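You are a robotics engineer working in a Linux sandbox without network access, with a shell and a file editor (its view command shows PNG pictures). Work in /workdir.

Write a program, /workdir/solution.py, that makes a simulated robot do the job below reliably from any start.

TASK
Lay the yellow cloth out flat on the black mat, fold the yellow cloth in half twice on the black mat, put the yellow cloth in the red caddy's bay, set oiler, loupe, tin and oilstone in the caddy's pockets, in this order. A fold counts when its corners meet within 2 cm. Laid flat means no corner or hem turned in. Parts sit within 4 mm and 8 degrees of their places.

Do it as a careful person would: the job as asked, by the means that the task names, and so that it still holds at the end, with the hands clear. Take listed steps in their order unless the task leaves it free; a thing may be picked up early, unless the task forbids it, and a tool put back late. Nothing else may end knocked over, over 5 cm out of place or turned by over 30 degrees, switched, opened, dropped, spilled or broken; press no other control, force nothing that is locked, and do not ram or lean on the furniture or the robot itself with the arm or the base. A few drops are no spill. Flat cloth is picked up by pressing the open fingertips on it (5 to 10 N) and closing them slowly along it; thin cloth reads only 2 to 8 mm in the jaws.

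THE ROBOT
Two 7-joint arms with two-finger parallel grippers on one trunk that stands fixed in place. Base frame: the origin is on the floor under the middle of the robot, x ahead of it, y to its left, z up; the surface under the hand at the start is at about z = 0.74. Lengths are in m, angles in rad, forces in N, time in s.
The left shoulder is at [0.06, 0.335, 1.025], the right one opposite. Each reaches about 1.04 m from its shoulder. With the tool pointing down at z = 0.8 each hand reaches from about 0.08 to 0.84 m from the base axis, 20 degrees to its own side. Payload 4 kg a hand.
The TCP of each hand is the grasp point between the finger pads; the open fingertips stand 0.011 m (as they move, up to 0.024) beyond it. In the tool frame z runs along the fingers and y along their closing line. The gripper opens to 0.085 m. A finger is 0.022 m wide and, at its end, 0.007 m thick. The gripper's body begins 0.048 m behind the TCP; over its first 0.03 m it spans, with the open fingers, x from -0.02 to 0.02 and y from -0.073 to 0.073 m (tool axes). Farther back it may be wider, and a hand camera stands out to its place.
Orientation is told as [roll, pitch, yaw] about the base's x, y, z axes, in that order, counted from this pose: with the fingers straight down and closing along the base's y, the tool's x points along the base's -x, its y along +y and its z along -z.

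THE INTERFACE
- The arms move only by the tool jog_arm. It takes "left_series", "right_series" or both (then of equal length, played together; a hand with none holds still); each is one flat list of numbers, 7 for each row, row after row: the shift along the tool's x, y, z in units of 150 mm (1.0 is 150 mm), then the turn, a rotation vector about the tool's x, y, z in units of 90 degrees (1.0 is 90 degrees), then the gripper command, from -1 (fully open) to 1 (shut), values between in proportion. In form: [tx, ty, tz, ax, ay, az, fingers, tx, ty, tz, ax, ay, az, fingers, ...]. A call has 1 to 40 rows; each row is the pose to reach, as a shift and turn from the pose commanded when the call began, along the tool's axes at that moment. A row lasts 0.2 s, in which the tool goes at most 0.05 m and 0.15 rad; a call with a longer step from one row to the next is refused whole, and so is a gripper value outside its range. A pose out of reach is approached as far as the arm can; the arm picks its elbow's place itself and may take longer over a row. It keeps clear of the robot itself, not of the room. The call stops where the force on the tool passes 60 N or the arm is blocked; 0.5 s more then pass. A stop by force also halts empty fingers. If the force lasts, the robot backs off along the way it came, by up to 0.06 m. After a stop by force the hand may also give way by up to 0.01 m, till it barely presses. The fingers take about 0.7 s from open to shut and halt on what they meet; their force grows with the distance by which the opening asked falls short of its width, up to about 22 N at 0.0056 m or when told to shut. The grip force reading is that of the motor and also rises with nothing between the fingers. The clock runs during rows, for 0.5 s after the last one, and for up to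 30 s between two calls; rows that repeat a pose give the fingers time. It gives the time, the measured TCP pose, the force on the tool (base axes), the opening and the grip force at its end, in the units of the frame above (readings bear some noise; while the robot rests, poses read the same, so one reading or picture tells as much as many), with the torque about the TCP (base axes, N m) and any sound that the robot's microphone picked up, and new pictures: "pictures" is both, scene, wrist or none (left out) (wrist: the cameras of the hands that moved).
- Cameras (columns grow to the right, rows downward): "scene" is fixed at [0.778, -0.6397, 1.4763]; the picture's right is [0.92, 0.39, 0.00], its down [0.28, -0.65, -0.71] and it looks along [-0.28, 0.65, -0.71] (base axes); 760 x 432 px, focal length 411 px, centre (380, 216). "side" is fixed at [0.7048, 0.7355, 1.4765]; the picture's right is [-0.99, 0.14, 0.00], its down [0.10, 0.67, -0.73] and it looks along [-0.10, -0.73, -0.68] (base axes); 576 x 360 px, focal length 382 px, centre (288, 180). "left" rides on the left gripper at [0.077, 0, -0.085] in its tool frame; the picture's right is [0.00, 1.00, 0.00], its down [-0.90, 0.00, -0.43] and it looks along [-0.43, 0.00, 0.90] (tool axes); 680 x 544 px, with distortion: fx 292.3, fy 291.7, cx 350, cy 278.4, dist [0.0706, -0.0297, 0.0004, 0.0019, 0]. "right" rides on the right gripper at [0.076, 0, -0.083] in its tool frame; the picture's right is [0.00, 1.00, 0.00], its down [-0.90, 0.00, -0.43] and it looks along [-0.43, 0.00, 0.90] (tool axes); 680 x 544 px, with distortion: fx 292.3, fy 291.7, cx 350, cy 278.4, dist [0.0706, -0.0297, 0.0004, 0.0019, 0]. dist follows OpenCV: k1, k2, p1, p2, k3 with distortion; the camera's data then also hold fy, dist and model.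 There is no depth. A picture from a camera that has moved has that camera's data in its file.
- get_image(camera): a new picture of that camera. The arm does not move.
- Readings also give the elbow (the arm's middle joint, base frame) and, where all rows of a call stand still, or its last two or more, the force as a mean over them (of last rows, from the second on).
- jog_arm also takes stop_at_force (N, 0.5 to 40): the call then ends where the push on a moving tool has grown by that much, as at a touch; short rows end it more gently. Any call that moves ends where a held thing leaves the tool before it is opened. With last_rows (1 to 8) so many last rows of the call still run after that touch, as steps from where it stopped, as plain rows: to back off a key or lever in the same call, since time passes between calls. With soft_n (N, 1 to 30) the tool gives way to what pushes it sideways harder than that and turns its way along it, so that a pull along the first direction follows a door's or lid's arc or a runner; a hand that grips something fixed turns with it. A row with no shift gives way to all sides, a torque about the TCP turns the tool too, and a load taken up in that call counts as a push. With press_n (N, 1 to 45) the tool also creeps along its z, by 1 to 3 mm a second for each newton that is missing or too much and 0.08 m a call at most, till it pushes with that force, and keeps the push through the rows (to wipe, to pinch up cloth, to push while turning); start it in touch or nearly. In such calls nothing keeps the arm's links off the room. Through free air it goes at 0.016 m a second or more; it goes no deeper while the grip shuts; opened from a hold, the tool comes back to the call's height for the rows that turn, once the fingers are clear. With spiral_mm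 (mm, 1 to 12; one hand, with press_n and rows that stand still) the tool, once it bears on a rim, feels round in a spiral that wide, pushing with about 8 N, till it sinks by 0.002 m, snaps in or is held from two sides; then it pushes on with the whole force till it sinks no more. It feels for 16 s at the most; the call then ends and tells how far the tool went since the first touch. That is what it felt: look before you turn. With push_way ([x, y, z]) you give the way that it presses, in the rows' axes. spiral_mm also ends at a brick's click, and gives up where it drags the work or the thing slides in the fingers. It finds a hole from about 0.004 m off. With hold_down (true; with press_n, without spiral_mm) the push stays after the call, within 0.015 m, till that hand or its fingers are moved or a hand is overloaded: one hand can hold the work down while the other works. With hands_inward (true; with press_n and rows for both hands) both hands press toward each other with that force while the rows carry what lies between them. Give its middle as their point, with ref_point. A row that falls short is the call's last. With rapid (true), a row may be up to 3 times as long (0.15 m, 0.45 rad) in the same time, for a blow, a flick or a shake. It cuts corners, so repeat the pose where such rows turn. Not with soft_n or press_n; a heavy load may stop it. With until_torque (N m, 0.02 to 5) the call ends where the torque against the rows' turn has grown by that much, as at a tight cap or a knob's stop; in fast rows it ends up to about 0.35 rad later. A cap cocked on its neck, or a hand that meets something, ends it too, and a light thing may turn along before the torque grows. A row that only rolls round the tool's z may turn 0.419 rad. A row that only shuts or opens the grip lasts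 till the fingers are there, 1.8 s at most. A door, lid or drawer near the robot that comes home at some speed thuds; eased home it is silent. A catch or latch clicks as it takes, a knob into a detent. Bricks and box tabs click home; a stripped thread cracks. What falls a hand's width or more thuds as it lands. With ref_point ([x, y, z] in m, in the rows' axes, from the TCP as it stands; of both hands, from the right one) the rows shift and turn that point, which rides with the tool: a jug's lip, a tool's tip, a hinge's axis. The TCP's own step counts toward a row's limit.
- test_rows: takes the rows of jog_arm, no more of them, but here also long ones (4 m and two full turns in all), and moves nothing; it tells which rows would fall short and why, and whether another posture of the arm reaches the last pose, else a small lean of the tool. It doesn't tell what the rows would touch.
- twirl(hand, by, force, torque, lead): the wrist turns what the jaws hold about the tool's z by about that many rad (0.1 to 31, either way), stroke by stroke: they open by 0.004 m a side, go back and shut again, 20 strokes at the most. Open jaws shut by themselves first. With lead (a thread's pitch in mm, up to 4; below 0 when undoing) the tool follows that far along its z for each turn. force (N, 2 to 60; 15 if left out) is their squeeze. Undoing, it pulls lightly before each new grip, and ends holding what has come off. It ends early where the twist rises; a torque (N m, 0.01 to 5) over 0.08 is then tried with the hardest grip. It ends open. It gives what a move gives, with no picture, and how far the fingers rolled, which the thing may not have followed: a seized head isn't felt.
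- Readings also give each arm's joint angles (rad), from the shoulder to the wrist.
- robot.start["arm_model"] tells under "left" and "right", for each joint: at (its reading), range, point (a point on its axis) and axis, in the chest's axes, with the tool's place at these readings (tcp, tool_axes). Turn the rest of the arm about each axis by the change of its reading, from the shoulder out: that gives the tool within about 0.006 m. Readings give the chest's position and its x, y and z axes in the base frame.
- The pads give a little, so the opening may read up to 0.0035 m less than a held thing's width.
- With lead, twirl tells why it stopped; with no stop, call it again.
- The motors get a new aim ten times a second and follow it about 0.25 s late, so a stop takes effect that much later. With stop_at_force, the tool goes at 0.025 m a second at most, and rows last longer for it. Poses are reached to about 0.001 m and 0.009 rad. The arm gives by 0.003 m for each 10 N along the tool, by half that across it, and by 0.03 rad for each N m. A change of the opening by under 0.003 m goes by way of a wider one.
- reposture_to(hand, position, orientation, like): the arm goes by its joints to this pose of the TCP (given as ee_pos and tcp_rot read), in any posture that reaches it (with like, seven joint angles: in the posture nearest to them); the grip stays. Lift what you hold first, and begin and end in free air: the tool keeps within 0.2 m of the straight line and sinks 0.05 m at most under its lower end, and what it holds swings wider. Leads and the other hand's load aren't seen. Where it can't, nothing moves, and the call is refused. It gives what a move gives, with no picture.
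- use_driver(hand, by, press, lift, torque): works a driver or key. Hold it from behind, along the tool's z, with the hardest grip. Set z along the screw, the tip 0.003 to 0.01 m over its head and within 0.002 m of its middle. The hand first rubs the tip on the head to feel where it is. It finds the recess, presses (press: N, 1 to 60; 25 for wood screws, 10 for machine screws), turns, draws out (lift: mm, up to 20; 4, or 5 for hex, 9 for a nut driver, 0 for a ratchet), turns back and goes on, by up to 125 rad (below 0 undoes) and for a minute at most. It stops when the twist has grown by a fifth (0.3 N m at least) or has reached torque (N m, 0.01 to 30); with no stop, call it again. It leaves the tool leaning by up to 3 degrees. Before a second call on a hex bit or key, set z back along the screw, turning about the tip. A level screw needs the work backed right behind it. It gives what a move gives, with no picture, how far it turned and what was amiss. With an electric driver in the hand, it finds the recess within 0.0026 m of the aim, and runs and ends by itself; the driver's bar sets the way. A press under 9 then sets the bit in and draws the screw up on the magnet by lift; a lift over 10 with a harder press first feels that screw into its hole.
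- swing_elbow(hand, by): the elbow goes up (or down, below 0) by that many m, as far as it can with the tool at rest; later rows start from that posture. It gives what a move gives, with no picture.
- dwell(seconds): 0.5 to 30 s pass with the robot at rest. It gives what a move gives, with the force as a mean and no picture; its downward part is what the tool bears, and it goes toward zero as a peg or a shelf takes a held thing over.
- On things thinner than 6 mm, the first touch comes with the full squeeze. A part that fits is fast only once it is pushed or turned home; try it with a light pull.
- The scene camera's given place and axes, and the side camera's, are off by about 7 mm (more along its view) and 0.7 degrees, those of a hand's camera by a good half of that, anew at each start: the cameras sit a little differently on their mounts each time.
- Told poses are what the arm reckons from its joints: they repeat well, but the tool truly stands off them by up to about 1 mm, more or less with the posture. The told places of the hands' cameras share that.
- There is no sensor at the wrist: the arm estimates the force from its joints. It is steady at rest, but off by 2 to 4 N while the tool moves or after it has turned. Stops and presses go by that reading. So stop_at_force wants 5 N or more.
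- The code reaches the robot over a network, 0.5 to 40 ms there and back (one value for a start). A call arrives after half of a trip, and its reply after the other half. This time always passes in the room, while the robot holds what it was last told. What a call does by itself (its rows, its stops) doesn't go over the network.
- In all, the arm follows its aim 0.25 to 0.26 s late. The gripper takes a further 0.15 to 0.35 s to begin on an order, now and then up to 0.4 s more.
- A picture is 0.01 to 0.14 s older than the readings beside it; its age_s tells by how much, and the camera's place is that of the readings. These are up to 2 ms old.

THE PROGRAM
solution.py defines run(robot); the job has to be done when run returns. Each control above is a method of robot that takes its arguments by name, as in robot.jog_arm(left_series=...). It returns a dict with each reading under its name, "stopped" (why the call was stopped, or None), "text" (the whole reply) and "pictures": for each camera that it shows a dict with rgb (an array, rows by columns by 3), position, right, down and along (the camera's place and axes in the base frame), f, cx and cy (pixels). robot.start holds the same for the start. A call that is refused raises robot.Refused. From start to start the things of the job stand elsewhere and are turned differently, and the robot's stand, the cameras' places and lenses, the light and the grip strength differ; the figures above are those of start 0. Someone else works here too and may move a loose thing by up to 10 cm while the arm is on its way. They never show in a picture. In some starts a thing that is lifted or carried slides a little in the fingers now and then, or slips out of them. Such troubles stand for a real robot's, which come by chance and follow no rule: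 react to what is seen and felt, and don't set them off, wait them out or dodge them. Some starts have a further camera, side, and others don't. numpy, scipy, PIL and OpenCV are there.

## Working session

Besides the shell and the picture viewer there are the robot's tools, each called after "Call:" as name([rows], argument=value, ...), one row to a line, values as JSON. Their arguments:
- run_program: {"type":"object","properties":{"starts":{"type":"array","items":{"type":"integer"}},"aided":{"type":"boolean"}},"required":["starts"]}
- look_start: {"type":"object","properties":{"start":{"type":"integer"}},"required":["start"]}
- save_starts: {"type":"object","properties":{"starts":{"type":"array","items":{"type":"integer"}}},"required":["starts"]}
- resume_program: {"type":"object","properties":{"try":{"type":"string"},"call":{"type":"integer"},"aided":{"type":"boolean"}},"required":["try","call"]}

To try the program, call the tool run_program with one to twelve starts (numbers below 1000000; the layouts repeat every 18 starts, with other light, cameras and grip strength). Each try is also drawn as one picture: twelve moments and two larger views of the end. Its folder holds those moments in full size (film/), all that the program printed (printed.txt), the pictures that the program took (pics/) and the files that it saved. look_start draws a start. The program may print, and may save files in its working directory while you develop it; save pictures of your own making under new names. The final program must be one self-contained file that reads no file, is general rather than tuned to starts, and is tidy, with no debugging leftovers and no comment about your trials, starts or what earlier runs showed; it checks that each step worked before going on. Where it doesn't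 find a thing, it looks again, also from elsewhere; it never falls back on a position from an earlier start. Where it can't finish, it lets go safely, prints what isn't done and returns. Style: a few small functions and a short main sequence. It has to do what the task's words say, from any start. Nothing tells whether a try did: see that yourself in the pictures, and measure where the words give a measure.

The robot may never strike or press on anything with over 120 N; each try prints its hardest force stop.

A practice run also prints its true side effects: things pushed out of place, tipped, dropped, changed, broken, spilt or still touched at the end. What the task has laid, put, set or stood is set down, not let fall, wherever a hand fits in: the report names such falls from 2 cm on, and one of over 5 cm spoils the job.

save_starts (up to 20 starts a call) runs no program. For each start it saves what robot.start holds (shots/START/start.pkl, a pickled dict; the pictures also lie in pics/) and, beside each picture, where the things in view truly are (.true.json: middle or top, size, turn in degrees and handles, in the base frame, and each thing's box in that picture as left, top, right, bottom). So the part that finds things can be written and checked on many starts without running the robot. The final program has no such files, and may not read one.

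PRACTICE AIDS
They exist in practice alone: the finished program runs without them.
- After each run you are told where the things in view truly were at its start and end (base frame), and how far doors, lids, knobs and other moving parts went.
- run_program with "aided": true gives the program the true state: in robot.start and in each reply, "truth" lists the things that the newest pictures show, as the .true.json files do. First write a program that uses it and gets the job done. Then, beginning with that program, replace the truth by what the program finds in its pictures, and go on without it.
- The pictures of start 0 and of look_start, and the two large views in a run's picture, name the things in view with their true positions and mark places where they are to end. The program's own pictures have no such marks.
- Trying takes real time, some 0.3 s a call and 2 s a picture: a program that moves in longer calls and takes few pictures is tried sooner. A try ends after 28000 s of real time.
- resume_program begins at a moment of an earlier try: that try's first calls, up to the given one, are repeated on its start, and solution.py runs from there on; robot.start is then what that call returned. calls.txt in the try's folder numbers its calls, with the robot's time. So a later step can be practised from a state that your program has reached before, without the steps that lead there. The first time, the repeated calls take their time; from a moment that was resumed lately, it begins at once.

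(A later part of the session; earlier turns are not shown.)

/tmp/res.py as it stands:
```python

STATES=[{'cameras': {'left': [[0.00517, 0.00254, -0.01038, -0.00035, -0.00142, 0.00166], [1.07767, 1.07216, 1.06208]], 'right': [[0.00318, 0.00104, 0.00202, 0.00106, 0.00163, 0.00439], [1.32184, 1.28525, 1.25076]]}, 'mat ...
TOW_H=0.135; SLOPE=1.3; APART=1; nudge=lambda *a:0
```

```bash
cd /workdir; cat dev/a_head.py dev/b_motion.py; cat dev/dbg.py
```

```text
"""Spread and fold the yellow cloth, lay it in the caddy, then fill the caddy's pockets."""
import itertools
from collections import namedtuple

import cv2
import numpy as np
from scipy import ndimage
from scipy.optimize import least_squares, minimize
from scipy.spatial.transform import Rotation

HANDS = ("left", "right")
SHOULDER = {"left": np.array([0.06, 0.335, 1.025]), "right": np.array([0.06, -0.335, 1.025])}
UPPER_ARM, FOREARM = 0.421, 0.314
ARM_REACH = 0.716       # shoulder to wrist, elbow still a little bent
ARM_FOLDED = 0.27       # the same, elbow nearly fully bent
HAND_LENGTH = 0.31      # wrist to TCP
FULL_GAP = 0.085
EMPTY = 0.0006          # shut fingers that read less hold nothing
TWO_CORNERS = 0.0023    # and those that read less than this hold only one of two corners
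FINGER_ROW = 305        # below this row a hand's picture shows its own fingers
MAX_LEAN = 0.72         # more would bring the hand's body down on the table
MAX_TWIST = 2.7         # how far the wrist is turned from the middle of its range
TABLE_Z = 0.74
MAT_Z = 0.743
MAT_SIDE = 0.4
OFF_TABLE = 0.245       # this far to the left of the mat's middle, cloth hangs down beside the table
HEMS = np.array([0.276, 0.296])
PATIENCE = 2700         # seconds after which the cloth is given up
PINCH_GAP = 0.038
CREASE_GAP = 0.029      # a narrow pinch leaves the cloth only one place to buckle
TOW_ARM = 0.088         # from the corner that the folded cloth is drawn by to its middle
TOW_END = 2.42          # the direction of that in the bay
SQUARE = np.array([[-1, -1], [1, -1], [1, 1], [-1, 1]])
CADDY_SIDES = np.array([0.264, 0.24])
FLOOR_Z, STRIP_Z = 0.744, 0.76      # the caddy's floor, and the top of its strip of pockets
BAY = np.array([0.032, 0.0])        # the bay's middle in the caddy's frame
BAY_SIDES = np.array([0.192, 0.232])

# Colours are ranges of hue, saturation and brightness, in pictures scaled so that the mat is MAT_GREY.
MAT_GREY = 60
YELLOW = (33, 62), (0.42, 1), (40, 999)
RED = (-12, 11), (0.42, 1), (15, 999)
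CREAM = (28, 62), (0.13, 0.4), (85, 999)
BLACK = (0, 360), (0, 0.45), (0, 85)
GLASS = (188, 216), (0.14, 0.5), (50, 999)
BLUE = (205, 238), (0.17, 0.68), (50, 999)
ORANGE = (12, 31), (0.42, 1), (45, 999)

# A part has `sides` (one figure if round) at the height `level`, where the fingers take it `bite` deep. Its pocket
# has the sides `hole` and lies at `pocket`; the hand fits in there at `heading` and `lean` (caddy's frame).
Part = namedtuple("Part", "name colours sides level height bite pocket hole heading lean")
PARTS = (
    Part("oiler", (CREAM, RED), (0.04,), 0.066, 0.118, 0.015, (-0.1, 0.092), (0.0425,), 0.0, 0.0),
    Part("loupe", (GLASS, BLACK), (0.033,), 0.039, 0.04, 0.016, (-0.1, 0.0485), (0.031,), np.pi / 2, 0.4),
    Part("tin", (BLUE,), (0.05,), 0.032, 0.032, 0.013, (-0.1, -0.002), (0.0525,), 0.63, 0.0),
    Part("oilstone", (ORANGE,), (0.025, 0.07), 0.025, 0.025, 0.011, (-0.1, -0.0775), (0.028, 0.073), np.pi / 2, 0.0))


class Failure(Exception):
    """A step of the job cannot be finished."""


# ---------------------------------------------------------------- geometry

def unit(v):
    return np.asarray(v, float) / max(np.linalg.norm(v), 1e-9)


def direction(angle):
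    return np.array([np.cos(angle), np.sin(angle)])


def bearing(v):
    return float(np.arctan2(v[1], v[0]))


def wrap(angle, period=2 * np.pi):
    return (angle + period / 2) % period - period / 2


def leftward(v):
    return np.array([-v[1], v[0]])


def from_frame(frame, points):
    """Base coordinates of points given in a flat frame (x, y, angle)."""
    ahead = direction(frame[2])
    return np.asarray(points, float) @ np.array([ahead, leftward(ahead)]) + frame[:2]


def to_frame(frame, points):
    ahead = direction(frame[2])
    return (np.asarray(points, float) - frame[:2]) @ np.array([ahead, leftward(ahead)]).T


def at_height(points, z):
    points = np.asarray(points, float)
    return np.concatenate([points, np.broadcast_to(z, points.shape[:-1])[..., None]], -1)


# ---------------------------------------------------------------- motion
# A pose is [x, y, z, heading, lean x, lean y, gap]. The heading is the side on which the
# hand's camera stands; the lean is how far, and which way, the fingers point off the vertical.

def pose(xy, z, heading, gap, lean=(0.0, 0.0)):
    return np.array([xy[0], xy[1], z, heading, lean[0], lean[1], gap])


def changed(p, dz=0.0, shift=(0.0, 0.0), gap=None):
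    return pose(p[:2] + shift, p[2] + dz, p[3], p[6] if gap is None else gap, p[4:6])


def tool_axes(p):
    turn = Rotation.from_rotvec([p[5], -p[4], 0]) * Rotation.from_euler("z", p[3])
    return turn.as_matrix() @ np.diag([1.0, -1.0, -1.0])


def attitude(axes, near):
    """The heading, of those that fit the one closest to `near`, and the lean of a tool with these axes."""
    lean = unit(axes[:2, 2]) * np.arccos(np.clip(-axes[2, 2], -1, 1))
    side = Rotation.from_rotvec([-lean[1], lean[0], 0]).apply(axes[:, 0])
    return near + wrap(bearing(side) - near), lean


def outward(hand, xy):
    return bearing(np.asarray(xy[:2]) - SHOULDER[hand][:2])


def arm_joints(hand, p):
    """Where the elbow and the wrist are, with the elbow held up."""
    wrist = p[:3] - HAND_LENGTH * tool_axes(p)[:, 2]
    span = np.linalg.norm(wrist - SHOULDER[hand])
    along = unit(wrist - SHOULDER[hand])
    ahead = min((UPPER_ARM ** 2 - FOREARM ** 2 + span ** 2) / (2 * span), UPPER_ARM)
    up = unit([0, 0, 1] - along[2] * along)
    return SHOULDER[hand] + ahead * along + np.sqrt(UPPER_ARM ** 2 - ahead ** 2) * up, wrist


def stretch(hand, p):
    return np.linalg.norm(arm_joints(hand, p)[1] - SHOULDER[hand])


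def reachable(hand, p):
    elbow, wrist = arm_joints(hand, p)
    return stretch(hand, p) <= ARM_REACH and unit(wrist - elbow) @ tool_axes(p)[:, 2] > -0.25


def body(hand, p):
    """Balls [x, y, z, radius] that cover the fingers, the hand with its cameras and the arm."""
    finger, knuckle = p[6] / 2 + 0.004, 0.038 + p[6] / 8
    balls = [(0.055, 0, -0.165, 0.045), (0, 0, -0.11, 0.045), (0, 0, -0.17, 0.048), (0, 0, -0.24, 0.05)]
    for side in (-1, 1):
        balls += [(0, side * finger, 0.01, 0.013), (0, side * (finger + 0.008), -0.025, 0.02),
                  (0, side * knuckle, -0.065, 0.028), (side * 0.072, 0, -0.095, 0.03)]
    balls = np.array(balls)
    balls[:, :3] = balls[:, :3] @ tool_axes(p).T + p[:3]
    elbow, wrist = arm_joints(hand, p)
    return np.vstack([balls, at_height(np.linspace(elbow, wrist, 6), 0.055), at_height(np.linspace(SHOULDER[hand], elbow, 10), 0.025)])


def clearance(balls, others):
    apart = np.linalg.norm(balls[:, None, :3] - others[:, :3], axis=2)
    return np.min(apart - balls[:, 3:] - others[:, 3], initial=1.0)


def arms_apart(poses):
    return clearance(*(body(hand, poses[hand]) for hand in HANDS))


def leaned(hand, p, way=None):
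    """The pose with just enough added lean, outward or along `way`, to be within reach."""
    way = direction(outward(hand, p)) if way is None else way
    p = p.copy()
    while not reachable(hand, p) and np.linalg.norm(p[4:6]) < 1.5:
        p[4:6] += 0.02 * way
    return p


def rest_pose(hand):
    """A pose beside the work, out of the other arm's way."""
    return pose(SHOULDER[hand][:2] * [1, 1.1] + [0.4, 0], 1.05, 0.0, FULL_GAP)


def other(hand):
    return HANDS[hand == "left"]


def nearest_hand(xy):
    return min(HANDS, key=lambda hand: np.linalg.norm(xy[:2] - SHOULDER[hand][:2]))


class Rig:
    """The robot, moved by poses in the base frame."""

    def __init__(self, robot):
        self.robot = robot
        self.state = robot.start
        self.heading = {hand: outward(hand, robot.start[hand + "_ee_pos"]) + side * robot.start[hand + "_joint angles"][6]
                        for hand, side in zip(HANDS, (-1, 1))}
        self.grip = {hand: FULL_GAP for hand in HANDS}
        self.cameras = {}

    def gap(self, hand):
        return self.state[hand + "_finger_gap"]

    def pose(self, hand):
        """The measured pose, with the gap that was last asked for."""
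        axes = Rotation.from_euler("xyz", self.state[hand + "_tcp_rot"]).as_matrix() * [-1, 1, -1]
        heading, lean = attitude(axes, self.heading[hand])
        place = self.state[hand + "_ee_pos"]
        return pose(place, place[2], heading, self.grip[hand], lean)

    def poses(self, hands=HANDS):
        return {hand: self.pose(hand) for hand in hands}

    def is_at(self, hand, p):
        return np.linalg.norm(self.pose(hand)[:3] - p[:3]) < 0.015

    def play(self, rows, **options):
        """Run one pose a row for each hand given; tells whether it ran without a stop."""
        for first in range(0, len(next(iter(rows.values()))), 40):
            series = {}
            for hand, poses in rows.items():
                start = self.pose(hand)
                axes = tool_axes(start)
                numbers = []
                for p in poses[first:first + 40]:
                    numbers += list(axes.T @ (p[:3] - start[:3]) / 0.15)
                    numbers += list(Rotation.from_matrix(axes.T @ tool_axes(p)).as_rotvec() / (np.pi / 2))
                    numbers.append(np.clip(1 - 2 * p[6] / FULL_GAP, -1, 1))
                    self.heading[hand], self.grip[hand] = p[3], p[6]
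                series[hand + "_series"] = [float(n) for n in numbers]
            self.state = self.robot.jog_arm(**series, **options)
            dbg_call(self, rows, first, options)  #DBG
            if self.state["stopped"]:
                return False
        return True

    def rows_through(self, paths, speed=0.24):
        last = {hand: self.pose(hand) for hand in paths}
        rows = {hand: [] for hand in paths}
        for goals in zip(*paths.values()):
            steps = [goal - last[hand] for hand, goal in zip(paths, goals)]
            count = max(max(np.linalg.norm(s[:3]) / (0.2 * speed), np.linalg.norm(s[3:6]) / 0.125) for s in steps)
            for hand, goal in zip(paths, goals):
                rows[hand] += list(np.linspace(last[hand], goal, int(count) + 2)[1:])
                last[hand] = goal
        return rows

    def arms_meet(self, rows):
        now = {hand: self.pose(hand) for hand in HANDS}
        least = min(arms_apart({**now, **dict(zip(rows, row))}) for row in zip(*rows.values()))
        return least < min(0.0, arms_apart(now) - 0.005)

    def move(self, paths, speed=0.24, hold=0, **options):
        """Lead the hands through their waypoints, in step with each other."""
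        rows = self.rows_through(paths, speed)
        if self.arms_meet(rows):
            raise Failure("the arms would have met")
        rows = {hand: poses + poses[-1:] * hold for hand, poses in rows.items()}
        for _ in range(4):
            if self.play(rows, **options):
                return True
            # Cloth that slides off an open finger also ends a call; the move then goes on.
            hand = next(iter(rows))
            if "left the tool" not in self.state["stopped"] or any(self.gap(h) < EMPTY and self.grip[h] == 0 for h in rows):
                break
            reached = np.argmin([np.linalg.norm(p[:6] - self.pose(hand)[:6]) for p in rows[hand]])
            rows = self.rows_through({hand: poses[reached:] for hand, poses in rows.items()})
        return False

    def travel(self, goals):
        """Take empty hands to poses in free air; where their ways cross, one draws back first."""
        paths = {hand: [goal] for hand, goal in goals.items()}
        for hand in goals:
            if self.state[hand + "_joint angles"][5] < -0.5:
                self.unwind(hand)
        for hand in sorted(HANDS, key=lambda hand: self.arms_meet(self.rows_through({hand: [rest_pose(hand)]}))):
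            if self.arms_meet(self.rows_through(paths)):
                self.go(hand, rest_pose(hand))
        self.move(paths)
        for hand, goal in goals.items():
            if not self.is_at(hand, goal) and not self.arms_meet(self.rows_through({hand: [goal]})):
                self.go(hand, goal)
        for hand, goal in goals.items():
            if not self.is_at(hand, goal):
                self.unwind(hand)
                self.go(hand, goal)

    def unwind(self, hand):
        """Bring an arm whose wrist is bent backward, or that is caught at a joint's limit, to its plain posture."""
        dbg("UNWIND", hand, self.state[hand + "_joint angles"])  #DBG
        try:
            self.state = self.robot.reposture_to(
                hand=hand, position=[float(v) for v in rest_pose(hand)[:3]], orientation=[0.0, 0.0, np.pi],
                like=[0.0, 0.2, 0.0, 1.7, 0.0, 1.25, 0.0])
            dbg_truth(self.state)  #DBG
            self.heading[hand] = 0.0
        except self.robot.Refused:
            self.go(hand, rest_pose(hand))

    def go(self, hand, *waypoints, **options):
        return self.move({hand: waypoints}, **options)

    def picture(self, camera):
        reply = self.robot.get_image(camera=camera)
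        dbg_truth(reply)  #DBG
        return View(reply["pictures"][camera], *self.cameras.get(camera, ()))


import time as _time, pickle as _pickle
_T0 = _time.time(); TRUTH = {}; LAST = []; _N = [0, 0]
def dbg(*a):
    with open("log.txt", "a") as f: print(*a, file=f)
def dbg_truth(reply):
    _N[0] += 1
    for t in reply.get("truth") or []: TRUTH[t["name"]] = t
def dbg_call(rig, rows, first, options):
    s = rig.state; dbg_truth(s)
    out = f"  #{_N[0]} t={s['time']:.1f} real={_time.time()-_T0:.0f} {options or ''}"
    for h, poses in rows.items():
        goal = poses[first:first + 40][-1]; p = rig.pose(h)
        miss = np.linalg.norm(goal[:3] - p[:3])
        out += f" | {h[0]} {np.round(p[:6], 3).tolist()} gap={s[h+'_finger_gap']} F={s[h+'_ft_force']}"
        if miss > 0.012 and not options: out += f" MISS {miss:.3f} q={s[h+'_joint angles']}"
    extra = [l for l in s["text"].split("\n") if not l.startswith(("left", "right", "chest", "time"))]
    dbg(out, *extra)
    if s["time"] > globals().get("CAP", 1e9): raise TimeoutError("cap")
def dbg_cloth(tag, bench, poses={}):
    view, outline = LAST; mid = box_of(outline)[0][:2]
    half = 0.25 if openness(outline) > 0.31 or tag[:3] in ("one", "far", "hem") else 0.125
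    plan = Plan(bench.mat[:2] - [0.02, 0] if on_mat(bench.mat, mid) and half > 0.2 else mid, half, MAT_Z + 0.002, half / 220)
    im = np.ascontiguousarray(view.sample(plan.points).clip(0, 255).astype(np.uint8)[..., ::-1])
    px = lambda p: tuple(int(round(v)) for v in (np.asarray(p[:2]) - plan.origin) / plan.step)
    c = TRUTH.get("yellow cloth")
    if c:
        k = np.array(c["own_corners"])
        for q, col in zip(k, ((0, 0, 255), (0, 255, 0), (255, 0, 255), (255, 255, 0))): cv2.circle(im, px(view.ground(view.pixels(q), MAT_Z + 0.002)[0]), 5, col, 2)
        dbg("CLOTH", tag, c["own_corners"], c["lies_open"], c["top_z"], "hems", np.linalg.norm((k - np.roll(k, -1, 0))[:, :2], axis=1).round(3).tolist(), "spread", np.linalg.norm((k[:, None] - k)[..., :2], axis=2).max().round(3), f"#{_N[0]}")
    else: dbg("CLOTH", tag, "[[]]", round(openness(outline), 2), f"#{_N[0]}")
    for p in poses.values():
        for s in (1, -1): cv2.line(im, *[px(from_frame([*tips_at(p)[:2], p[3]], [x, s * (p[6] / 2 + 0.003)])) for x in (-0.011, 0.011)], (255, 60, 0), 2)
    im = np.ascontiguousarray(im.transpose(1, 0, 2)[::-1, ::-1])
    cv2.putText(im, f"{tag} #{_N[0]} a={openness(outline):.3f}", (4, im.shape[0] - 6), 0, 0.7, (255, 255, 255), 2)
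    _N[1] += 1
    cv2.imwrite(f"d{_N[1]:02d}.jpg", im)
    _pickle.dump(dict(tag=tag, call=_N[0], outline=outline, mat=bench.mat, truth=c, poses=poses, parts={p.name: f for p, f in bench.parts.items()}), open(f"d{_N[1]:02d}.pkl", "wb"))

def dbg_held(tag, x=None):
    c = TRUTH.get("yellow cloth")
    dbg("HELD", tag, x is not None and np.round(np.array(x) * 1000).astype(int).tolist(), c and np.round((np.array(c["own_corners"]) - [0, 0, MAT_Z]) * 1000).astype(int).tolist())

def guarded(main):
    def run(robot):
        try: main(robot)
        except Exception:
            import traceback; dbg("EXC", traceback.format_exc())
    return run

def resumed(robot):
    rig = Rig(robot); dbg_truth(robot.start); eye = rig.picture("scene").eye
    STATE = min(globals()["STATES"], key=lambda s: np.linalg.norm(eye - s["eye"])); _N[0] = STATE["call"] + 1
    rig.cameras = {h: (np.array(m), np.array(g)) for h, (m, g) in STATE["cameras"].items()}
    bench = Bench.__new__(Bench); bench.rig = rig; bench.hems = HEMS; bench.lane = -0.025; bench.mat = np.array(STATE["mat"]); bench.caddy = np.array(STATE["caddy"]); bench.parts = {p: np.array(STATE["parts"][p.name]) for p in PARTS if p.name in STATE["parts"]}; bench.cloth = np.array(STATE["cloth"]); dbg_bench(bench)
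    return bench

def dbg_bench(bench):
    dbg("STATE", dict(cameras={h: [np.round(x, 5).tolist() for x in c] for h, c in bench.rig.cameras.items()}, mat=bench.mat.round(5).tolist(), caddy=bench.caddy.round(5).tolist()))

TRUE_NAME = {"oiler": "small oiler", "loupe": "black loupe", "tin": "marking blue tin", "oilstone": "orange oilstone"}
def dbg_part(tag, part, frame, oversize, share, view):
    t = TRUTH.get(TRUE_NAME[part.name])
    dbg(tag, part.name, f"#{_N[0]}", frame.round(4).tolist(), "err", t and np.round((frame[:2] - t["centre"][:2]) * 1000, 1).tolist(), t and t["foot_top_z"], t and t["tilt"], "over", round(oversize * 1000, 1), "share", round(float(share), 2))

def dbg_note(rig, tag):
    rig.picture("scene"); dbg_held(tag, [tips_at(p) - [0, 0, MAT_Z] for p in rig.poses().values()])

def dbg_snap(rig, hand, xyz, r=110):
    v = rig.picture(hand); u = np.clip(v.pixels(np.array(xyz)).astype(int), r, [680 - r, 544 - r]); _N[1] += 1
    cv2.imwrite(f"c{_N[1]:02d}.jpg", v.rgb[u[1] - r:u[1] + r, u[0] - r:u[0] + r, ::-1].clip(0, 255).astype(np.uint8), [1, 95])
```

```bash
cd /workdir; cat dev/c_vision.py dev/e_parts.py
```

```text
# ---------------------------------------------------------------- pictures

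class View:
    """A picture with its camera; `mount` corrects the camera's turn and place in its own axes, `gain` its colours."""

    def __init__(self, data, mount=(0.0,) * 6, gain=1.0):
        told = Rotation.from_matrix(np.array([data["right"], data["down"], data["along"]], float).T)
        self.data = data
        self.rgb = np.float32(np.asarray(data["rgb"]) * gain)
        self.axes = (told * Rotation.from_rotvec(mount[:3])).as_matrix()
        self.eye = np.asarray(data["position"], float) + told.apply(mount[3:])
        self.focal = np.array([data["f"], data.get("fy", data["f"])])
        self.centre = np.array([data["cx"], data["cy"]]) - 0.5
        self.dist = np.asarray(data.get("dist", np.zeros(5)), float)

    def pixels(self, points):
        local = (np.asarray(points) - self.eye) @ self.axes
        x, y = np.moveaxis(local[..., :2] / np.maximum(local[..., 2:], 1e-3), -1, 0)
        k1, k2, p1, p2, k3 = self.dist
        r2 = np.minimum(x * x + y * y, 2.6)
        gain = 1 + r2 * (k1 + r2 * (k2 + r2 * k3))
        bent = np.stack([x * gain + p2 * r2, y * gain + p1 * r2], -1)
        bent += np.stack([x, y], -1) * np.clip(2 * (p1 * y + p2 * x), -0.1, 0.1)[..., None]
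        return bent * self.focal + self.centre

    def ground(self, pixels, z):
        """Where the rays through these pixels meet the level z."""
        bent = (np.asarray(pixels, float).reshape(-1, 1, 2) - self.centre) / self.focal
        rays = at_height(cv2.undistortPoints(bent, np.eye(3), self.dist)[:, 0], 1.0) @ self.axes.T
        return self.eye[:2] + rays[:, :2] * ((z - self.eye[2]) / rays[:, 2])[:, None]

    def sample(self, points, image=None):
        """The picture's values at a two-dimensional array of points; zero outside the picture."""
        image = self.rgb if image is None else image
        where = np.clip(self.pixels(points), -9, 9999).astype(np.float32)
        return cv2.remap(image.astype(np.float32), where, None, cv2.INTER_LINEAR)

    def mask(self, colour):
        """Where the picture has this colour, given as ranges of hue, saturation and brightness."""
        (hue_from, hue_to), (pale, deep), (dark, bright) = colour
        hue, sat, val = np.moveaxis(cv2.cvtColor(cv2.GaussianBlur(self.rgb, (0, 0), 0.6), cv2.COLOR_RGB2HSV), -1, 0)
        return ((hue - hue_from) % 360 <= hue_to - hue_from) & (pale <= sat) & (sat <= deep) & (dark <= val) & (val < bright)


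class Plan:
    """A square grid on a level plane, to see pictures as from straight above."""

    def __init__(self, middle, half, z, step):
        self.origin, self.step = np.asarray(middle[:2]) - half, step
        ticks = np.arange(int(2 * half / step) + 1) * step
        self.points = at_height(np.stack(np.meshgrid(ticks, ticks), -1) + self.origin, z)

    def outlines(self, mask):
        """The outlines of the mask's patches, largest first, counter-clockwise, in metres."""
        found = cv2.findContours(mask.astype(np.uint8), cv2.RETR_LIST, cv2.CHAIN_APPROX_NONE)[0]
        found = sorted((c for c in found if cv2.contourArea(c, True) < -8), key=cv2.contourArea, reverse=True)
        return [c[::-1, 0] * self.step + self.origin for c in found]


def area(outline):
    return cv2.contourArea(np.float32(outline))


def box_of(outline):
    """The smallest rectangle round an outline: its frame and its two sides."""
    middle, sides, angle = cv2.minAreaRect(np.float32(outline))
    return np.array([*middle, np.radians(angle)]), np.array(sides)


def viewpoint(hand, target, distance, twist, gap):
    """A pose from which the hand's camera sees the target clear of the fingers."""
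    way = outward(hand, target)
    for lean in np.arange(0, 1.2, 0.03):
        p = pose(target, MAT_Z, way + twist, gap, lean * direction(way))
        p[:3] -= tool_axes(p) @ [0.077 - 0.12 * distance, 0, distance - 0.085]
        if reachable(hand, p):
            break
    return p


def look(rig, hand, target, distance, twist=0.0):
    """A picture of the target from this hand, the other hand standing back."""
    gap = FULL_GAP if rig.grip[hand] else 0.0
    rig.travel({hand: viewpoint(hand, target[:2], distance, twist, gap), other(hand): aside(other(hand), target)})
    return rig.picture(hand)


def search(rig, name, spot, near, distance):
    """What `spot` finds in a picture of the place; failing that, in wider pictures from round about."""
    for shift in (None, (0, 0), (0, -0.22), (0, 0.22), (-0.15, 0), (0.15, 0)):
        target = np.clip(near[:2] + (shift or 0), [0.3, -0.8], [0.8, 0.6])
        found = spot(look(rig, nearest_hand(target), target, 0.56 if shift else distance))
        if found is not None:
            return found
    raise Failure(f"the {name} was not found")


def aside(hand, target):
    """A waiting pose between the target and the hand's rest, clear of the other hand and of its view."""
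    side = 1 if hand == "left" else -1
    place = np.array([0.45, side * max(side * target[1] + 0.36, 0.05)])
    return pose(place, 1.0, outward(hand, place), FULL_GAP)


# ---------------------------------------------------------------- the mat

def spot_mat(view):
    """The rough frame of the dark square in a picture, or None."""
    plan = Plan((0.6, 0.0), 1.0, MAT_Z, 0.005)
    light = cv2.GaussianBlur(view.sample(plan.points).max(-1), (0, 0), 0.8)
    best, best_fill = None, 0.8
    for level in range(30, 150, 8):
        dark = cv2.morphologyEx(np.uint8((light < level) & (light > 0)), cv2.MORPH_OPEN, np.ones((7, 7)))
        for outline in plan.outlines(dark)[:6]:
            frame, sides = box_of(outline)
            fill = area(outline) / sides.prod() - np.abs(sides - MAT_SIDE).max()
            if np.abs(sides - MAT_SIDE).max() < 0.03 and fill > best_fill:
                best, best_fill = np.array([*frame[:2], wrap(frame[2], np.pi / 2)]), fill
    return best


def steepest(values, blur):
    """For each row of samples, the fractional index of its steepest rise, and that rise."""
    rise = ndimage.gaussian_filter1d(values, blur, axis=1, order=1, mode="nearest")
    rows, best = np.arange(len(rise)), rise[:, 1:-1].argmax(1) + 1
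    before, peak, after = (rise[rows, best + k] for k in (-1, 0, 1))
    return best + np.clip((after - before) / (4 * peak - 2 * before - 2 * after + 1e-9), -0.5, 0.5), peak


def mat_edge_pixels(view, mat, span):
    """For each side of the mat, the pixels where dark turns to light within `span` of it."""
    across = MAT_SIDE / 2 + np.arange(-span, span, 0.0005)
    along = np.linspace(-0.47, 0.47, 40) * MAT_SIDE
    sides = []
    for side in range(4):
        frame = mat + [0, 0, side * np.pi / 2]
        values = view.sample(at_height(from_frame(frame, np.stack(np.meshgrid(across, along), -1)), MAT_Z))[..., 1]
        edge = np.stack([across[0] + 0.0005 * steepest(values, 4)[0], along], 1)
        pixels = view.pixels(at_height(from_frame(frame, edge), MAT_Z))
        clear = (values.min(1) > 3) & (values[:, -3:].sum(1) > 1.4 * values[:, :3].sum(1))
        sides.append(pixels[clear & (pixels[:, 1] < FINGER_ROW)])
    return sides


def fit_mount(views, mat):
    """The camera's mount correction and the mat's frame that agree best with all views of the mat."""
    def misfit(x):
        errors = [x[:3] * 0.05, x[3:6] * 0.08]
        for view, sides in zip(views, edges):
            view = View(view.data, x[:6])
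            for side, pixels in enumerate(sides):
                frame = x[6:] + [0, 0, side * np.pi / 2]
                z = TABLE_Z if to_frame(frame, view.eye[:2])[0] > MAT_SIDE / 2 else MAT_Z
                if len(pixels):
                    errors.append(to_frame(frame, view.ground(pixels, z))[:, 0] - MAT_SIDE / 2)
        return np.concatenate(errors) * 1000

    x = np.concatenate([np.zeros(6), mat])
    for span in (0.035, 0.015, 0.01, 0.01):
        edges = [mat_edge_pixels(View(view.data, x[:6]), x[6:], span) for view in views]
        fit = least_squares(misfit, x, loss="cauchy", f_scale=span * 80, x_scale=0.01)
        x = fit.x
    dbg("mount", np.round(x, 4).tolist(), len(fit.fun), np.median(np.abs(fit.fun)).round(2))  #DBG
    if np.sum(np.abs(fit.fun) < 1) < 60 * len(views):
        raise Failure("the mat's edges could not be measured")
    return x[:6], x[6:]


def find_mat(rig):
    """Turn the cameras outward and look for the mat, from further places if need be."""
    views = [View(data) for data in rig.robot.start["pictures"].values()]
    rig.move({hand: [rig.pose(hand) * [1, 1, 1, 0.6, 1, 1, 1]] for hand in HANDS})
    rig.travel({hand: rest_pose(hand) for hand in HANDS})
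    for hand, y in ((None, 0), ("scene", 0), ("left", 0.2), ("right", -0.2), ("left", 0.5), ("right", -0.5)):
        if hand:
            views = [look(rig, hand, (0.68, y), 0.6) if hand in HANDS else rig.picture(hand)]
        for view in views:
            mat = spot_mat(view)
            if mat is not None:
                return mat
    raise Failure("the black mat was not found")


def calibrate(rig, mat):
    """Learn each hand camera's mount and colour cast from views of the mat; gives the mat's exact frame."""
    for hand in HANDS:
        turn = np.sign(rig.pose(hand)[3] - outward(hand, mat))
        views = [look(rig, hand, mat[:2] + shift, distance, twist * turn) for shift, distance, twist in
                 (((0, 0), 0.46, 1.5), ((-0.02, 0.14), 0.55, 0), ((-0.02, -0.14), 0.42, 0), ((0, 0), 0.46, -1.5))]
        nearer = spot_mat(views[1])
        mount, mat = fit_mount(views, mat if nearer is None else nearer)
        grey = np.median([view.sample(Plan(mat, 0.14, MAT_Z, 0.005).points) for view in views], axis=(0, 1, 2))
        rig.cameras[hand] = mount, MAT_GREY / grey
    return mat



# ---------------------------------------------------------------- seeing the caddy and the parts

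def rim_of(sides):
    """Points round a circle or an oblong, and the outward direction at each."""
    if len(sides) == 1:
        normals = direction(np.arange(48) * np.pi / 24).T
        return normals * sides[0] / 2, normals
    normals = direction(np.arange(48) // 12 * np.pi / 2).T
    along = np.tile(np.linspace(-0.8, 0.8, 12), 4)[:, None]
    return (normals + along * leftward(normals.T).T) * sides / 2, normals


def fit_rim(view, image, frame, rim, z, spans):
    """Move a rim onto the edges where the image rises outward; gives its frame, its oversize and the share that fits."""
    def misfit(x):
        errors = np.sum((to_frame(x[:3], edge) - points) * normals, axis=1) - x[3]
        return 1000 * np.append(errors * (rise > 0), 0.002 * (x[2] - frame[2]))

    points, normals = rim
    x = np.append(frame, 0.0)
    for span in spans:
        across = np.arange(-span, span, 0.00025)
        probes = from_frame(x[:3], points[:, None] + across[:, None] * normals[:, None])
        index, rise = steepest(view.sample(at_height(probes, z), image), 3)
        edge = from_frame(x[:3], points + (0.00025 * index[:, None] - span) * normals)
        fit = least_squares(misfit, x, loss="cauchy", f_scale=span * 120, x_scale=0.01)
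        x = fit.x
    return x[:3], x[3], np.mean((np.abs(fit.fun[:-1]) < 1) & (rise > 0))


def spot_red(view):
    """The outline of the largest red patch, or None."""
    plan = Plan((0.6, 0.0), 1.0, STRIP_Z, 0.003)
    patches = plan.outlines(cv2.morphologyEx(view.sample(plan.points, view.mask(RED)), cv2.MORPH_CLOSE, np.ones((3, 3))) > 0.5)
    return patches[0] if patches and area(patches[0]) > 0.008 else None


def spot_caddy(view, last):
    """The caddy's frame, with its pockets toward -x, or None. Once its turn is known, that is taken to be about the same."""
    outline = spot_red(view)
    if outline is None or np.abs(np.sort(box_of(outline)[1]) - np.sort(CADDY_SIDES)).max() > 0.025:
        return None
    rims = [(rim_of(part.hole)[0] + part.pocket, rim_of(part.hole)[1]) for part in PARTS]
    fits = [fit_rim(view, view.rgb[..., 0], box_of(outline)[0] + [0, 0, turn], np.hstack(rims), STRIP_Z, (0.008, 0.004, 0.003))
            for turn in np.arange(4) * np.pi / 2]
    frame = max(fits, key=lambda fit: np.cos(fit[0][2] - last[2]) if len(last) == 3 else fit[2])[0]
    dbg("CADDY", frame.round(4), [round(fit[2], 2) for fit in fits])  #DBG
    return np.array([*frame[:2], wrap(frame[2])])


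def pocket_of(caddy, part):
    return np.array([*from_frame(caddy, part.pocket), caddy[2]])


def on_caddy(caddy, frame):
    return np.all(np.abs(to_frame(caddy, frame[:2])) < CADDY_SIDES / 2)


def stencils(sides, angle, step):
    """Weights that average over a patch of these sides, and over the band round it."""
    local = to_frame([0, 0, angle], Plan((0, 0), 25.001 * step, 0.0, step).points[..., :2])
    beyond = np.linalg.norm(local, axis=2) - sides[0] / 2 if len(sides) == 1 else (np.abs(local) - np.divide(sides, 2)).max(2)
    return [np.float32(zone / zone.sum()) for zone in (beyond < 0, (beyond > 0.002) & (beyond < 0.012))]


def spot_part(view, part, near, half=0.4):
    """The rough frame of a standing part in a picture, or None."""
    plan = Plan(near, half, TABLE_Z + part.level - 0.003, 0.002)
    colours = np.dstack([view.sample(plan.points, view.mask(colour)) for colour in part.colours])
    angles, scores = np.arange(0, np.pi, np.pi if len(part.sides) == 1 else np.pi / 18), []
    for angle in angles:
        patch, band = stencils(part.sides, angle, plan.step)
        rarest = np.atleast_3d(cv2.filter2D(colours, -1, patch)).min(2)
        scores.append(np.minimum(cv2.filter2D(colours.max(2), -1, patch), 6 * rarest) - cv2.filter2D(colours[..., 0], -1, band))
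    scores = np.array(scores)
    best = np.unravel_index(np.argmax(scores - 0.4 * np.linalg.norm(plan.points[..., :2] - near[:2], axis=2)), scores.shape)
    SCORE[:] = [scores[best], scores]  #DBG
    return np.array([*plan.points[best[1:]][:2], angles[best[0]]]) if scores[best] > 0.55 else None


def measure_part(view, part, near, foot=TABLE_Z):
    """The exact frame of a part that stands at the height `foot` about under the camera, or None."""
    frame = spot_part(view, part, near, 0.06)
    if frame is None:
        return None
    image = np.log(view.rgb.max(2) + 20) if BLACK in part.colours else -np.float32(view.mask(part.colours[0]))
    frame, oversize, share = fit_rim(view, image, frame, rim_of(part.sides), foot + part.level, (0.006, 0.004, 0.003))
    dbg_part("PART", part, frame, oversize, share, view)  #DBG
    return frame if share > 0.6 and abs(oversize) < 0.0015 else None


def measure_pocket(view, part, caddy):
    """The exact frame of the part's empty pocket, or None if it is not there."""
    frame, oversize, share = fit_rim(view, view.rgb[..., 0], pocket_of(caddy, part), rim_of(part.hole), STRIP_Z, (0.007, 0.004, 0.003))
    dbg("POCKET", part.name, np.round((frame - pocket_of(caddy, part)) * 1000, 1), round(oversize * 1000, 1), round(share, 2))  #DBG
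    return frame if share > 0.65 and abs(oversize) < 0.0025 else None


class Bench:
    """Where the mat, the caddy and the parts were last seen."""

    def __init__(self, rig):
        self.rig, self.parts = rig, {}
        self.hems = HEMS                            # the flat cloth's sides, along and across its first crease
        self.mat = calibrate(rig, find_mat(rig))
        self.lane = -0.025 * side_of(self.mat)      # how far to the left of the mat's middle the cloth is spread
        red = spot_red(rig.picture("scene"))
        self.caddy = self.mat[:2] if red is None else red.mean(0)
        self.find_caddy()
        self.survey()
        self.cloth = self.front()

    def see_cloth(self):
        """The cloth's outline, seen from about straight above."""
        def spot(view):
            self.note_parts(view, 0.14)
            return spot_cloth(view)

        for _ in range(3):
            aim, outline = self.cloth, search(self.rig, "cloth", spot, self.cloth, 0.46)
            self.cloth = box_of(outline)[0][:2]
            if np.linalg.norm(self.cloth - aim) < 0.08:
                break
        return outline

    def find_caddy(self):
        self.caddy = search(self.rig, "caddy", lambda view: spot_caddy(view, self.caddy), self.caddy[:2] - [0.04, 0], 0.42)

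    def front(self):
        """The middle of the table between the robot and the caddy."""
        return self.caddy[:2] - [0.26, 0]

    def survey(self):
        self.note_parts(look(self.rig, nearest_hand(self.front()), self.front(), 0.45), 0.4)

    def note_parts(self, view, within):
        """Take note of the parts that this picture shows in a new place."""
        for part in PARTS:
            frame = spot_part(view, part, self.parts.get(part, self.front()), within)
            if frame is not None and (part not in self.parts or np.linalg.norm((frame - self.parts[part])[:2]) > 0.01):
                self.parts[part] = frame
                dbg_part("SEEN", part, frame, 0, SCORE[0], view)  #DBG

    def obstacles(self, but=None):
        """Balls that cover the parts and the caddy's edges."""
        rims = (rim_of(BAY_SIDES + 0.004)[0] + BAY, 0.762), (rim_of(CADDY_SIDES - 0.014)[0], STRIP_Z - 0.008)
        balls = [at_height(at_height(from_frame(self.caddy, rim), z), 0.009) for rim, z in rims]
        return np.vstack(balls + [part_balls(part, frame, TABLE_Z) for part, frame in self.parts.items() if part is not but])


def part_balls(part, frame, foot):
    rim = from_frame(frame, rim_of(np.subtract(part.sides, 0.016))[0][::3])
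    balls = [[*xy, foot + z] for xy in rim for z in np.linspace(0.008, part.level - 0.006, int(part.level / 0.016) + 1)]
    return at_height(balls + [[*frame[:2], foot + z] for z in np.arange(part.height - 0.008, part.level - 0.01, -0.014)], 0.01)


# ---------------------------------------------------------------- placing the parts

def grip_pose(part, xy, foot, heading, gap=0.0):
    """The hand round a part whose foot is at this place; the camera's side is the high one."""
    p = pose(xy, foot + part.level, heading, gap, part.lean * direction(heading))
    p[:3] -= (finger_reach(part.sides[0]) - part.bite) * tool_axes(p)[:, 2]
    return p


def camera_over(p, xy):
    """The pose shifted so that its camera stands straight over this place."""
    return changed(p, shift=xy[:2] - p[:2] - (tool_axes(p) @ [0.076, 0, -0.083])[:2])


def best_grip(bench, hand, part, frame, headings):
    """Of these headings, the one that is in reach and leaves the most room round the hand."""
    def merit(heading):
        p = grip_pose(part, frame, TABLE_Z, heading, part.sides[0] + 0.012)
        in_reach = all(reachable(hand, q) and stretch(hand, q) > ARM_FOLDED for q in (changed(p, 0.06), camera_over(p, frame)))
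        room = min(clearance(body(hand, p), bench.obstacles(part)), 0.015)
        return in_reach + room - 0.003 * abs(heading - outward(hand, frame))

    return max((outward(hand, frame) + wrap(heading - outward(hand, frame)) for heading in headings), key=merit)


def holds_part(rig, hand, part):
    return rig.grip[hand] == 0 and -0.011 < rig.gap(hand) - part.sides[0] < 0.004


def pick(bench, hand, part):
    """Find the part, look at it from straight above and grip it; true if the hand has it."""
    rig, near = bench.rig, bench.parts.get(part, bench.front())
    frame = bench.parts[part] = search(rig, part.name, lambda view: spot_part(view, part, near), near, 0.36)
    headings = np.arange(-1.5, 1.6, 0.15) + outward(hand, frame) if len(part.sides) == 1 else frame[2] + np.pi * np.array([-0.5, 0.5])
    heading, gap = best_grip(bench, hand, part, frame, headings), part.sides[0] + 0.014
    over = TABLE_Z + max(part.height - part.level + 0.03, 0.07)
    rig.travel({hand: leaned(hand, camera_over(grip_pose(part, frame, TABLE_Z + 0.13, heading, gap), frame)),
                other(hand): aside(other(hand), frame)})
    rig.go(hand, camera_over(grip_pose(part, frame, over, heading, gap), frame), speed=0.15, hold=1)
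    view = rig.picture(hand)
    for foot in np.linspace(FLOOR_Z, STRIP_Z, 3) if on_caddy(bench.caddy, frame) else [TABLE_Z]:
        exact = measure_part(view, part, frame, foot)
        if exact is not None:
            break
    if exact is None or np.linalg.norm(exact[:2] - frame[:2]) > 0.015:
        return False
    heading += wrap(exact[2] - frame[2], np.pi)
    rig.go(hand, *[grip_pose(part, exact, z, heading, gap) for z in (over, foot + 0.04)], speed=0.12)
    if rig.go(hand, grip_pose(part, exact, foot, heading, gap), stop_at_force=7):
        rig.go(hand, grip_pose(part, exact, foot, heading))
    if not holds_part(rig, hand, part):
        release(rig, hand, gap)
    return holds_part(rig, hand, part)


def release(rig, hand, gap):
    p = changed(rig.pose(hand), gap=gap)
    rig.go(hand, p)
    back = -0.03 * tool_axes(p)[:, 2]
    rig.go(hand, changed(p, back[2], back[:2]), leaned(hand, changed(p, 0.13, back[:2])), speed=0.12)


def lift_needed(obstacles, hand, part, p):
    """How far this pose must be raised for the hand and the part that it holds to be clear."""
    held = part_balls(part, [*tips_at(p)[:2], p[3] + np.pi / 2], tips_at(p)[2] + part.bite - part.level)
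    balls = np.vstack([body(hand, changed(p, gap=part.sides[0])), held])
    return next((lift for lift in np.arange(0, 0.12, 0.005) if clearance(balls + [0, 0, lift, 0], obstacles) > 0.003), 0.12)


def carry_part(bench, hand, part, goal):
    """Take the part to the goal at the goal's height, round other things rather than over them; true if it is still held."""
    start, obstacles, shares, ways = bench.rig.pose(hand), bench.obstacles(part), np.linspace(0, 1, 15), []
    start[2] = goal[2]
    for bend in (0, 0.04, -0.04, 0.08, -0.08, 0.12, -0.12):
        way = start + np.outer(shares, goal - start)
        way[:, :2] += np.outer(bend * np.sin(np.pi * shares), leftward(unit((goal - start)[:2])))
        way[:, 2] += ndimage.maximum_filter1d([lift_needed(obstacles, hand, part, p) for p in way], 3)
        ways.append((way[:, 2].max() + way[:, 2].mean() + 0.1 * abs(bend), way))
    bench.rig.go(hand, *[leaned(hand, p) for p in min(ways, key=lambda way: way[0])[1]], speed=0.1, hold=1)
    return holds_part(bench.rig, hand, part)


def over_pocket(bench, hand, part):
    """Carry the part to the caddy and measure its pocket; gives the pose that seats it, or None."""
    rig, pocket = bench.rig, pocket_of(bench.caddy, part)
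    headings = [part.heading] if part.lean else [side * part.heading + turn for side in (-1, 1) for turn in (0, np.pi)]
    heading = best_grip(bench, hand, part, pocket, pocket[2] + np.array(headings))
    if not carry_part(bench, hand, part, camera_over(grip_pose(part, pocket, STRIP_Z + 0.012, heading), pocket)):
        return None
    exact = measure_pocket(rig.picture(hand), part, bench.caddy)
    if exact is None:
        return None
    bench.caddy[:2] += (exact - pocket)[:2]
    return grip_pose(part, exact, FLOOR_Z, heading)


def seat(rig, hand, part, seated):
    """Lower the part into its pocket, trying a little to the side whenever it meets the rim; true if it went in."""
    rig.go(hand, changed(seated, rig.pose(hand)[2] - seated[2]), speed=0.1)
    for reach, turn in [(0, 0), *itertools.product((0.0017, 0.0035), (0, 4, 2, 6, 1, 5, 3, 7))]:
        aim = changed(seated, 0, reach * direction(seated[3] + turn * np.pi / 4))
        rig.go(hand, changed(aim, 0.02), changed(aim, -0.001), speed=0.015, stop_at_force=6)
        if rig.pose(hand)[2] < seated[2] + 0.005 or not holds_part(rig, hand, part):
            break
        rig.go(hand, changed(aim, 0.02), speed=0.05)
    return rig.pose(hand)[2] < seated[2] + 0.005


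def put_back(bench, hand, part, picked):
    """Stand the part where it was taken from the table."""
    if carry_part(bench, hand, part, changed(picked, 0.032)):
        bench.rig.go(hand, changed(picked, -0.008), speed=0.015, stop_at_force=6)


def sits(bench, hand, part):
    """Whether the part is seen upright at the bottom of its pocket."""
    bench.find_caddy()
    pocket = pocket_of(bench.caddy, part)
    p = camera_over(pose(pocket, 0.9, outward(hand, pocket), FULL_GAP), pocket)
    bench.rig.travel({hand: leaned(hand, p), other(hand): aside(other(hand), pocket)})
    frame = measure_part(bench.rig.picture(hand), part, pocket, FLOOR_Z)
    askew = frame is None or (len(part.sides) == 2 and abs(wrap(frame[2] - pocket[2], np.pi)) > 0.1)
    return not askew and np.linalg.norm(frame[:2] - pocket[:2]) < 0.004


def set_part(bench, part):
    """Set a part in its pocket; one that has come to lie badly in the caddy is first stood on the table again."""
    rig, hand, picked = bench.rig, nearest_hand(bench.caddy), None
    for _ in range(10):
        if not pick(bench, hand, part):
            continue
        seated = None
        if picked is None or not on_caddy(bench.caddy, bench.parts[part]):
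            picked = rig.pose(hand)
            seated = over_pocket(bench, hand, part)
        if (seated is None or not seat(rig, hand, part, seated)) and holds_part(rig, hand, part):
            put_back(bench, hand, part, picked)
        release(rig, hand, part.sides[0] + 0.005)
        if sits(bench, hand, part):
            bench.parts[part] = pocket_of(bench.caddy, part)
            return
    raise Failure(f"the {part.name} does not sit in its pocket")
SCORE = []  #DBG
```

```bash
cd /workdir; cp -r dev dev_bak11; cat dev/lay3.py; python3 dev/lay3.py 121; cat dev/e44.py; cat dev/e37.py; cat dev/res.py; nproc
```

```text
import sys,glob,re,numpy as np
# lay3.py RUN.. : per attempt: strip errors, then top/2nd/3rd relative to the bottom corner at each stage
sp=lambda K,n=2:np.linalg.norm((K[:,None]-K)[...,:n],axis=2).max()
for r in sys.argv[1:]:
    for d in sorted(glob.glob(f'/workdir/runs/{r}_start*'),key=lambda d:int(d.split('start')[1])):
        L=open(d+'/log.txt').read(); m=re.search(r'^STATE (.*)$',L,re.M)
        if not m: continue
        mat=np.r_[eval(m[1])['mat'][:2],0]*1000; s=1 if mat[1]>0 else -1; f=lambda v:'%d,%d'%tuple(np.round(v[:2]))
        o=[3,0,2,1]
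        for l in L.split('\n'):
            w=l.split(); tag=None
            if l.startswith('CLOTH') and w[1] in('fold1','strip','close') and '[[]]' not in l: K=np.array(eval(re.search(r'\[\[.*?\]\]',l)[0]))*1000-[0,0,743]; tag=w[1]
            elif l.startswith(('HELD over released','HELD grip ','HELD towed')): K=np.array(eval(re.findall(r'\[\[.*?\]\]',l)[1])); tag=w[1]
            elif l.startswith('REGRIP'): print(' R'+w[1][-2:],end='')
            elif l.startswith('HELD over ['): print(' G'+w[2][-3:-1],end='')
            elif l.startswith('PACKET'): print(f"~{float(w[-1])*1000:.0f}",end='')
            elif l.startswith('STRIP?'): print(f" ~{w[-1]}",end='')
            if not tag: continue
            K=(K-mat)*[1,s,1]
            if tag=='fold1': o=np.argsort(2*K[:,0]+K[:,1]); print(f"\n{d.split('start')[1]}{w[-1]} L{np.linalg.norm(K[o][2]-K[o][0]):.0f}",end=''); continue
            K=K[o]
            if tag=='strip': print(f" n {f(K[1]-K[0])} f {f(K[3]-K[2])}",end=''); continue
            bay=abs(K[2,1])>230
            if bay: K=np.c_[K[:,1]*s,-K[:,0]*s,K[:,2]]
            print(f"\n   {'BAY' if bay and tag=='close' else tag[:4]:4s}"+(f" {f(K[0]-K[2])} {f(K[1]-K[2])} {f(K[3]-K[2])} <{sp(K):.0f}/{sp(K,3):.0f}>"),end='') if tag=='over' or bay else print(f" | {tag[0]} {f(K[0]-K[2])} {f(K[1]-K[2])} {f(K[3]-K[2])} <{sp(K):.0f}/{sp(K,3):.0f}>" if tag in('close','grip') else '',end='')
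print()

93#80 L273 n -2,-1 f -3,8 ~1/4 G29
   over -10,16 5,9 -2,9 <19/20> | c -10,16 5,9 -2,9 <19/20>~18 | c -6,14 5,9 -1,8 <15/17>~14 | g -5,10 5,7 -2,7 <11/14>
   BAY  -8,3 4,0 0,1 <12/13>~4
95#146 L276 n -5,-1 f -16,4 ~8/4 G28
   over -17,5 2,-4 -16,4 <21/23> | c -8,3 6,-5 -8,4 <17/17>~19 | c -5,1 7,-7 -7,4 <18/18>~19
95#304 L274 n 0,-1 f 1,12 ~5/2 G32
   over -16,13 1,1 -1,9 <21/21> | c -16,13 1,1 -1,9 <21/21>~11 | g -11,5 2,-3 -1,10 <15/15>
   BAY  -15,-10 -2,-18 -2,3 <21/21>~19
   BAY  -8,-4 -2,-18 -2,3 <21/21>~5
97#153 L294 n -4,-1 f -6,6 ~4/3 G27
   over -16,16 -7,8 -5,6 <23/26> | c -12,14 -1,8 -5,5 <18/20>~16 | c -10,13 -1,9 -5,6 <16/17>~12 | g -10,10 -1,6 -5,4 <14/15>
   BAY  -12,3 0,-1 -4,1 <13/14>~4
98#91 L296 n 7,-2 f 3,-6 ~11/7
98#239 L271 n 11,-3 f 2,6 ~1/3 G29
   over -19,14 -9,7 2,5 <24/24> | c -14,15 -8,8 2,6 <21/21>~21 | c -12,14 -9,8 1,5 <18/19>~17 | c -11,15 -8,9 2,5 <19/19>~19 | c -10,15 -7,9 2,5 <18/19>~19
99#181 L261 n 2,3 f -3,1 ~1/2 G27
   over -15,8 4,-3 -1,2 <22/25> | c -7,10 7,0 -1,2 <17/17>~22 | c -4,6 8,0 -2,3 <13/15>~17 | c -2,4 8,0 -1,2 <11/15>~14 | c -1,4 9,1 -1,3 <10/16>~15 | g -3,2 10,-1 -2,2 <13/15>
   BAY  -6,-3 8,-6 -2,-2 <14/16>~4
99#319 L285 n 2,-1 f 1,10 ~7/5 G31
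   over -16,10 0,1 1,7 <19/20> | c -16,10 0,1 1,7 <19/20>~13 | c -6,10 2,0 1,7 <13/13>~13 | c -4,5 2,0 1,8 <8/11>~6 | g -4,1 2,-5 1,5 <10/12>
101#93 L296 n -3,-5 f -11,2 ~4/5 G25
   over -7,3 9,-6 -9,2 <20/24> | c -2,6 10,-6 -9,2 <21/21>~20 | c 0,-1 12,-8 -8,2 <22/22>~18 | c 3,-7 15,-14 -8,2 <28/28>~32
101#350 L290
102#115 L261 n -20,-18 f -20,5 ~4/5 R.0 R16 G16
   over -158,-112 14,-11 -20,6 <199/199> | c -158,-112 15,-12 -20,6 <200/200>~21 | c -158,-112 14,-11 -20,6 <199/199>~22 | c -158,-112 12,-9 -23,7 <199/199>~17 | c -158,-112 10,-7 -25,8 <198/198>~15
104#114 L271 n -5,-5 f -9,3 ~5/4 G29
   over -4,7 10,-8 -8,4 <22/23> | c -4,7 10,-8 -8,4 <22/23>~24 | c 0,4 12,-12 -8,3 <25/26>~23 | c 0,4 13,-13 -7,3 <26/26>~25 | c 0,4 12,-14 -8,4 <27/27>~23
105#115 L278 n -2,3 f -11,-1 ~7/8 G27
   over -12,9 0,1 -5,5 <15/18> | c -11,11 4,2 -3,6 <17/18>~20
105#298 L262
105#333 L265 n -6,0 f -12,5 ~11/7
106#265 L282 n -5,-4 f -13,-6 ~5/5 G28
   over 0,0 14,-11 -10,-6 <25/25> | c 0,0 14,-11 -10,-6 <25/25>~23 | c 4,-4 15,-12 -7,-2 <24/24>~15 | c 5,-6 15,-13 -8,-2 <25/26>~16 | c 5,-6 15,-14 -9,-2 <27/27>~23
107#79 L275 n 0,-1 f -2,7 ~3/2 G28
   over -5,11 8,6 -1,7 <14/18> | c 5,11 9,7 -1,7 <12/15>~9 | g 4,6 9,4 -1,5 <10/12>
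   BAY  0,-2 7,-3 -1,0 <9/11>~8
107#165 L294 n 2,0 f 1,3 ~3/4 G28
   over 9,-2 12,-3 1,5 <14/17> | c 15,-6 15,-4 0,5 <19/20>~23 | c 14,-1 16,-4 1,5 <17/18>~8 | g 15,-5 17,-7 1,4 <19/19>
   BAY  9,-11 13,-13 -1,-1 <18/19>~20
   BAY  0,-7 12,-12 -1,0 <18/18>~20
   BAY  6,-14 14,-16 0,-2 <21/22>~24
   BAY  -4,-7 9,-12 -1,-1 <15/16>~16

@guarded
def run(robot):
    rig = Rig(robot)
    dbg_truth(robot.start); _N[0] = 0
    bench = Bench(rig); dbg_bench(bench)
    while rig.state["time"] < CAP - 250:
        put_cloth_away(bench); dbg("DONE", "OK")

@guarded
def run(robot):
    bench = resumed(robot); rig = bench.rig
    outline = bench.see_cloth()
    if openness(outline) < 0.4 or halve(bench, outline) and fold_over(bench):
        stow(bench)
import sys,re,glob,pickle,json,numpy as np
# res.py TRY@CALL[,TRY@CALL...] [lines] : constants for resumed runs -> /tmp/res.py
out=[]
for item in sys.argv[1].split(','):
    name,call=item.split('@'); d=f'/workdir/runs/{name}'; call=int(call)
    eye=json.load(open(sorted(glob.glob(d+'/pics/*_scene.json'))[0]))['position']
    m=re.search(r'^STATE (.*)$',open(d+'/log.txt').read(),re.M) or re.search(r'^STATE=(.*)$',open(d+'/solution.py').read(),re.M)
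    S=eval(m[1]); P=min((pickle.load(open(f,'rb')) for f in glob.glob(d+'/d*.pkl')),key=lambda p:abs(p['call']-call))
    S['parts']={k:np.round(v,4).tolist() for k,v in P['parts'].items()}; S['cloth']=((P['outline'].min(0)+P['outline'].max(0))/2).round(3).tolist()
    out.append(dict(S,call=call,eye=eye))
open('/tmp/res.py','w').write(f"\nSTATES={out}\n"+'\n'.join(sys.argv[2:])+'\n')
2
```

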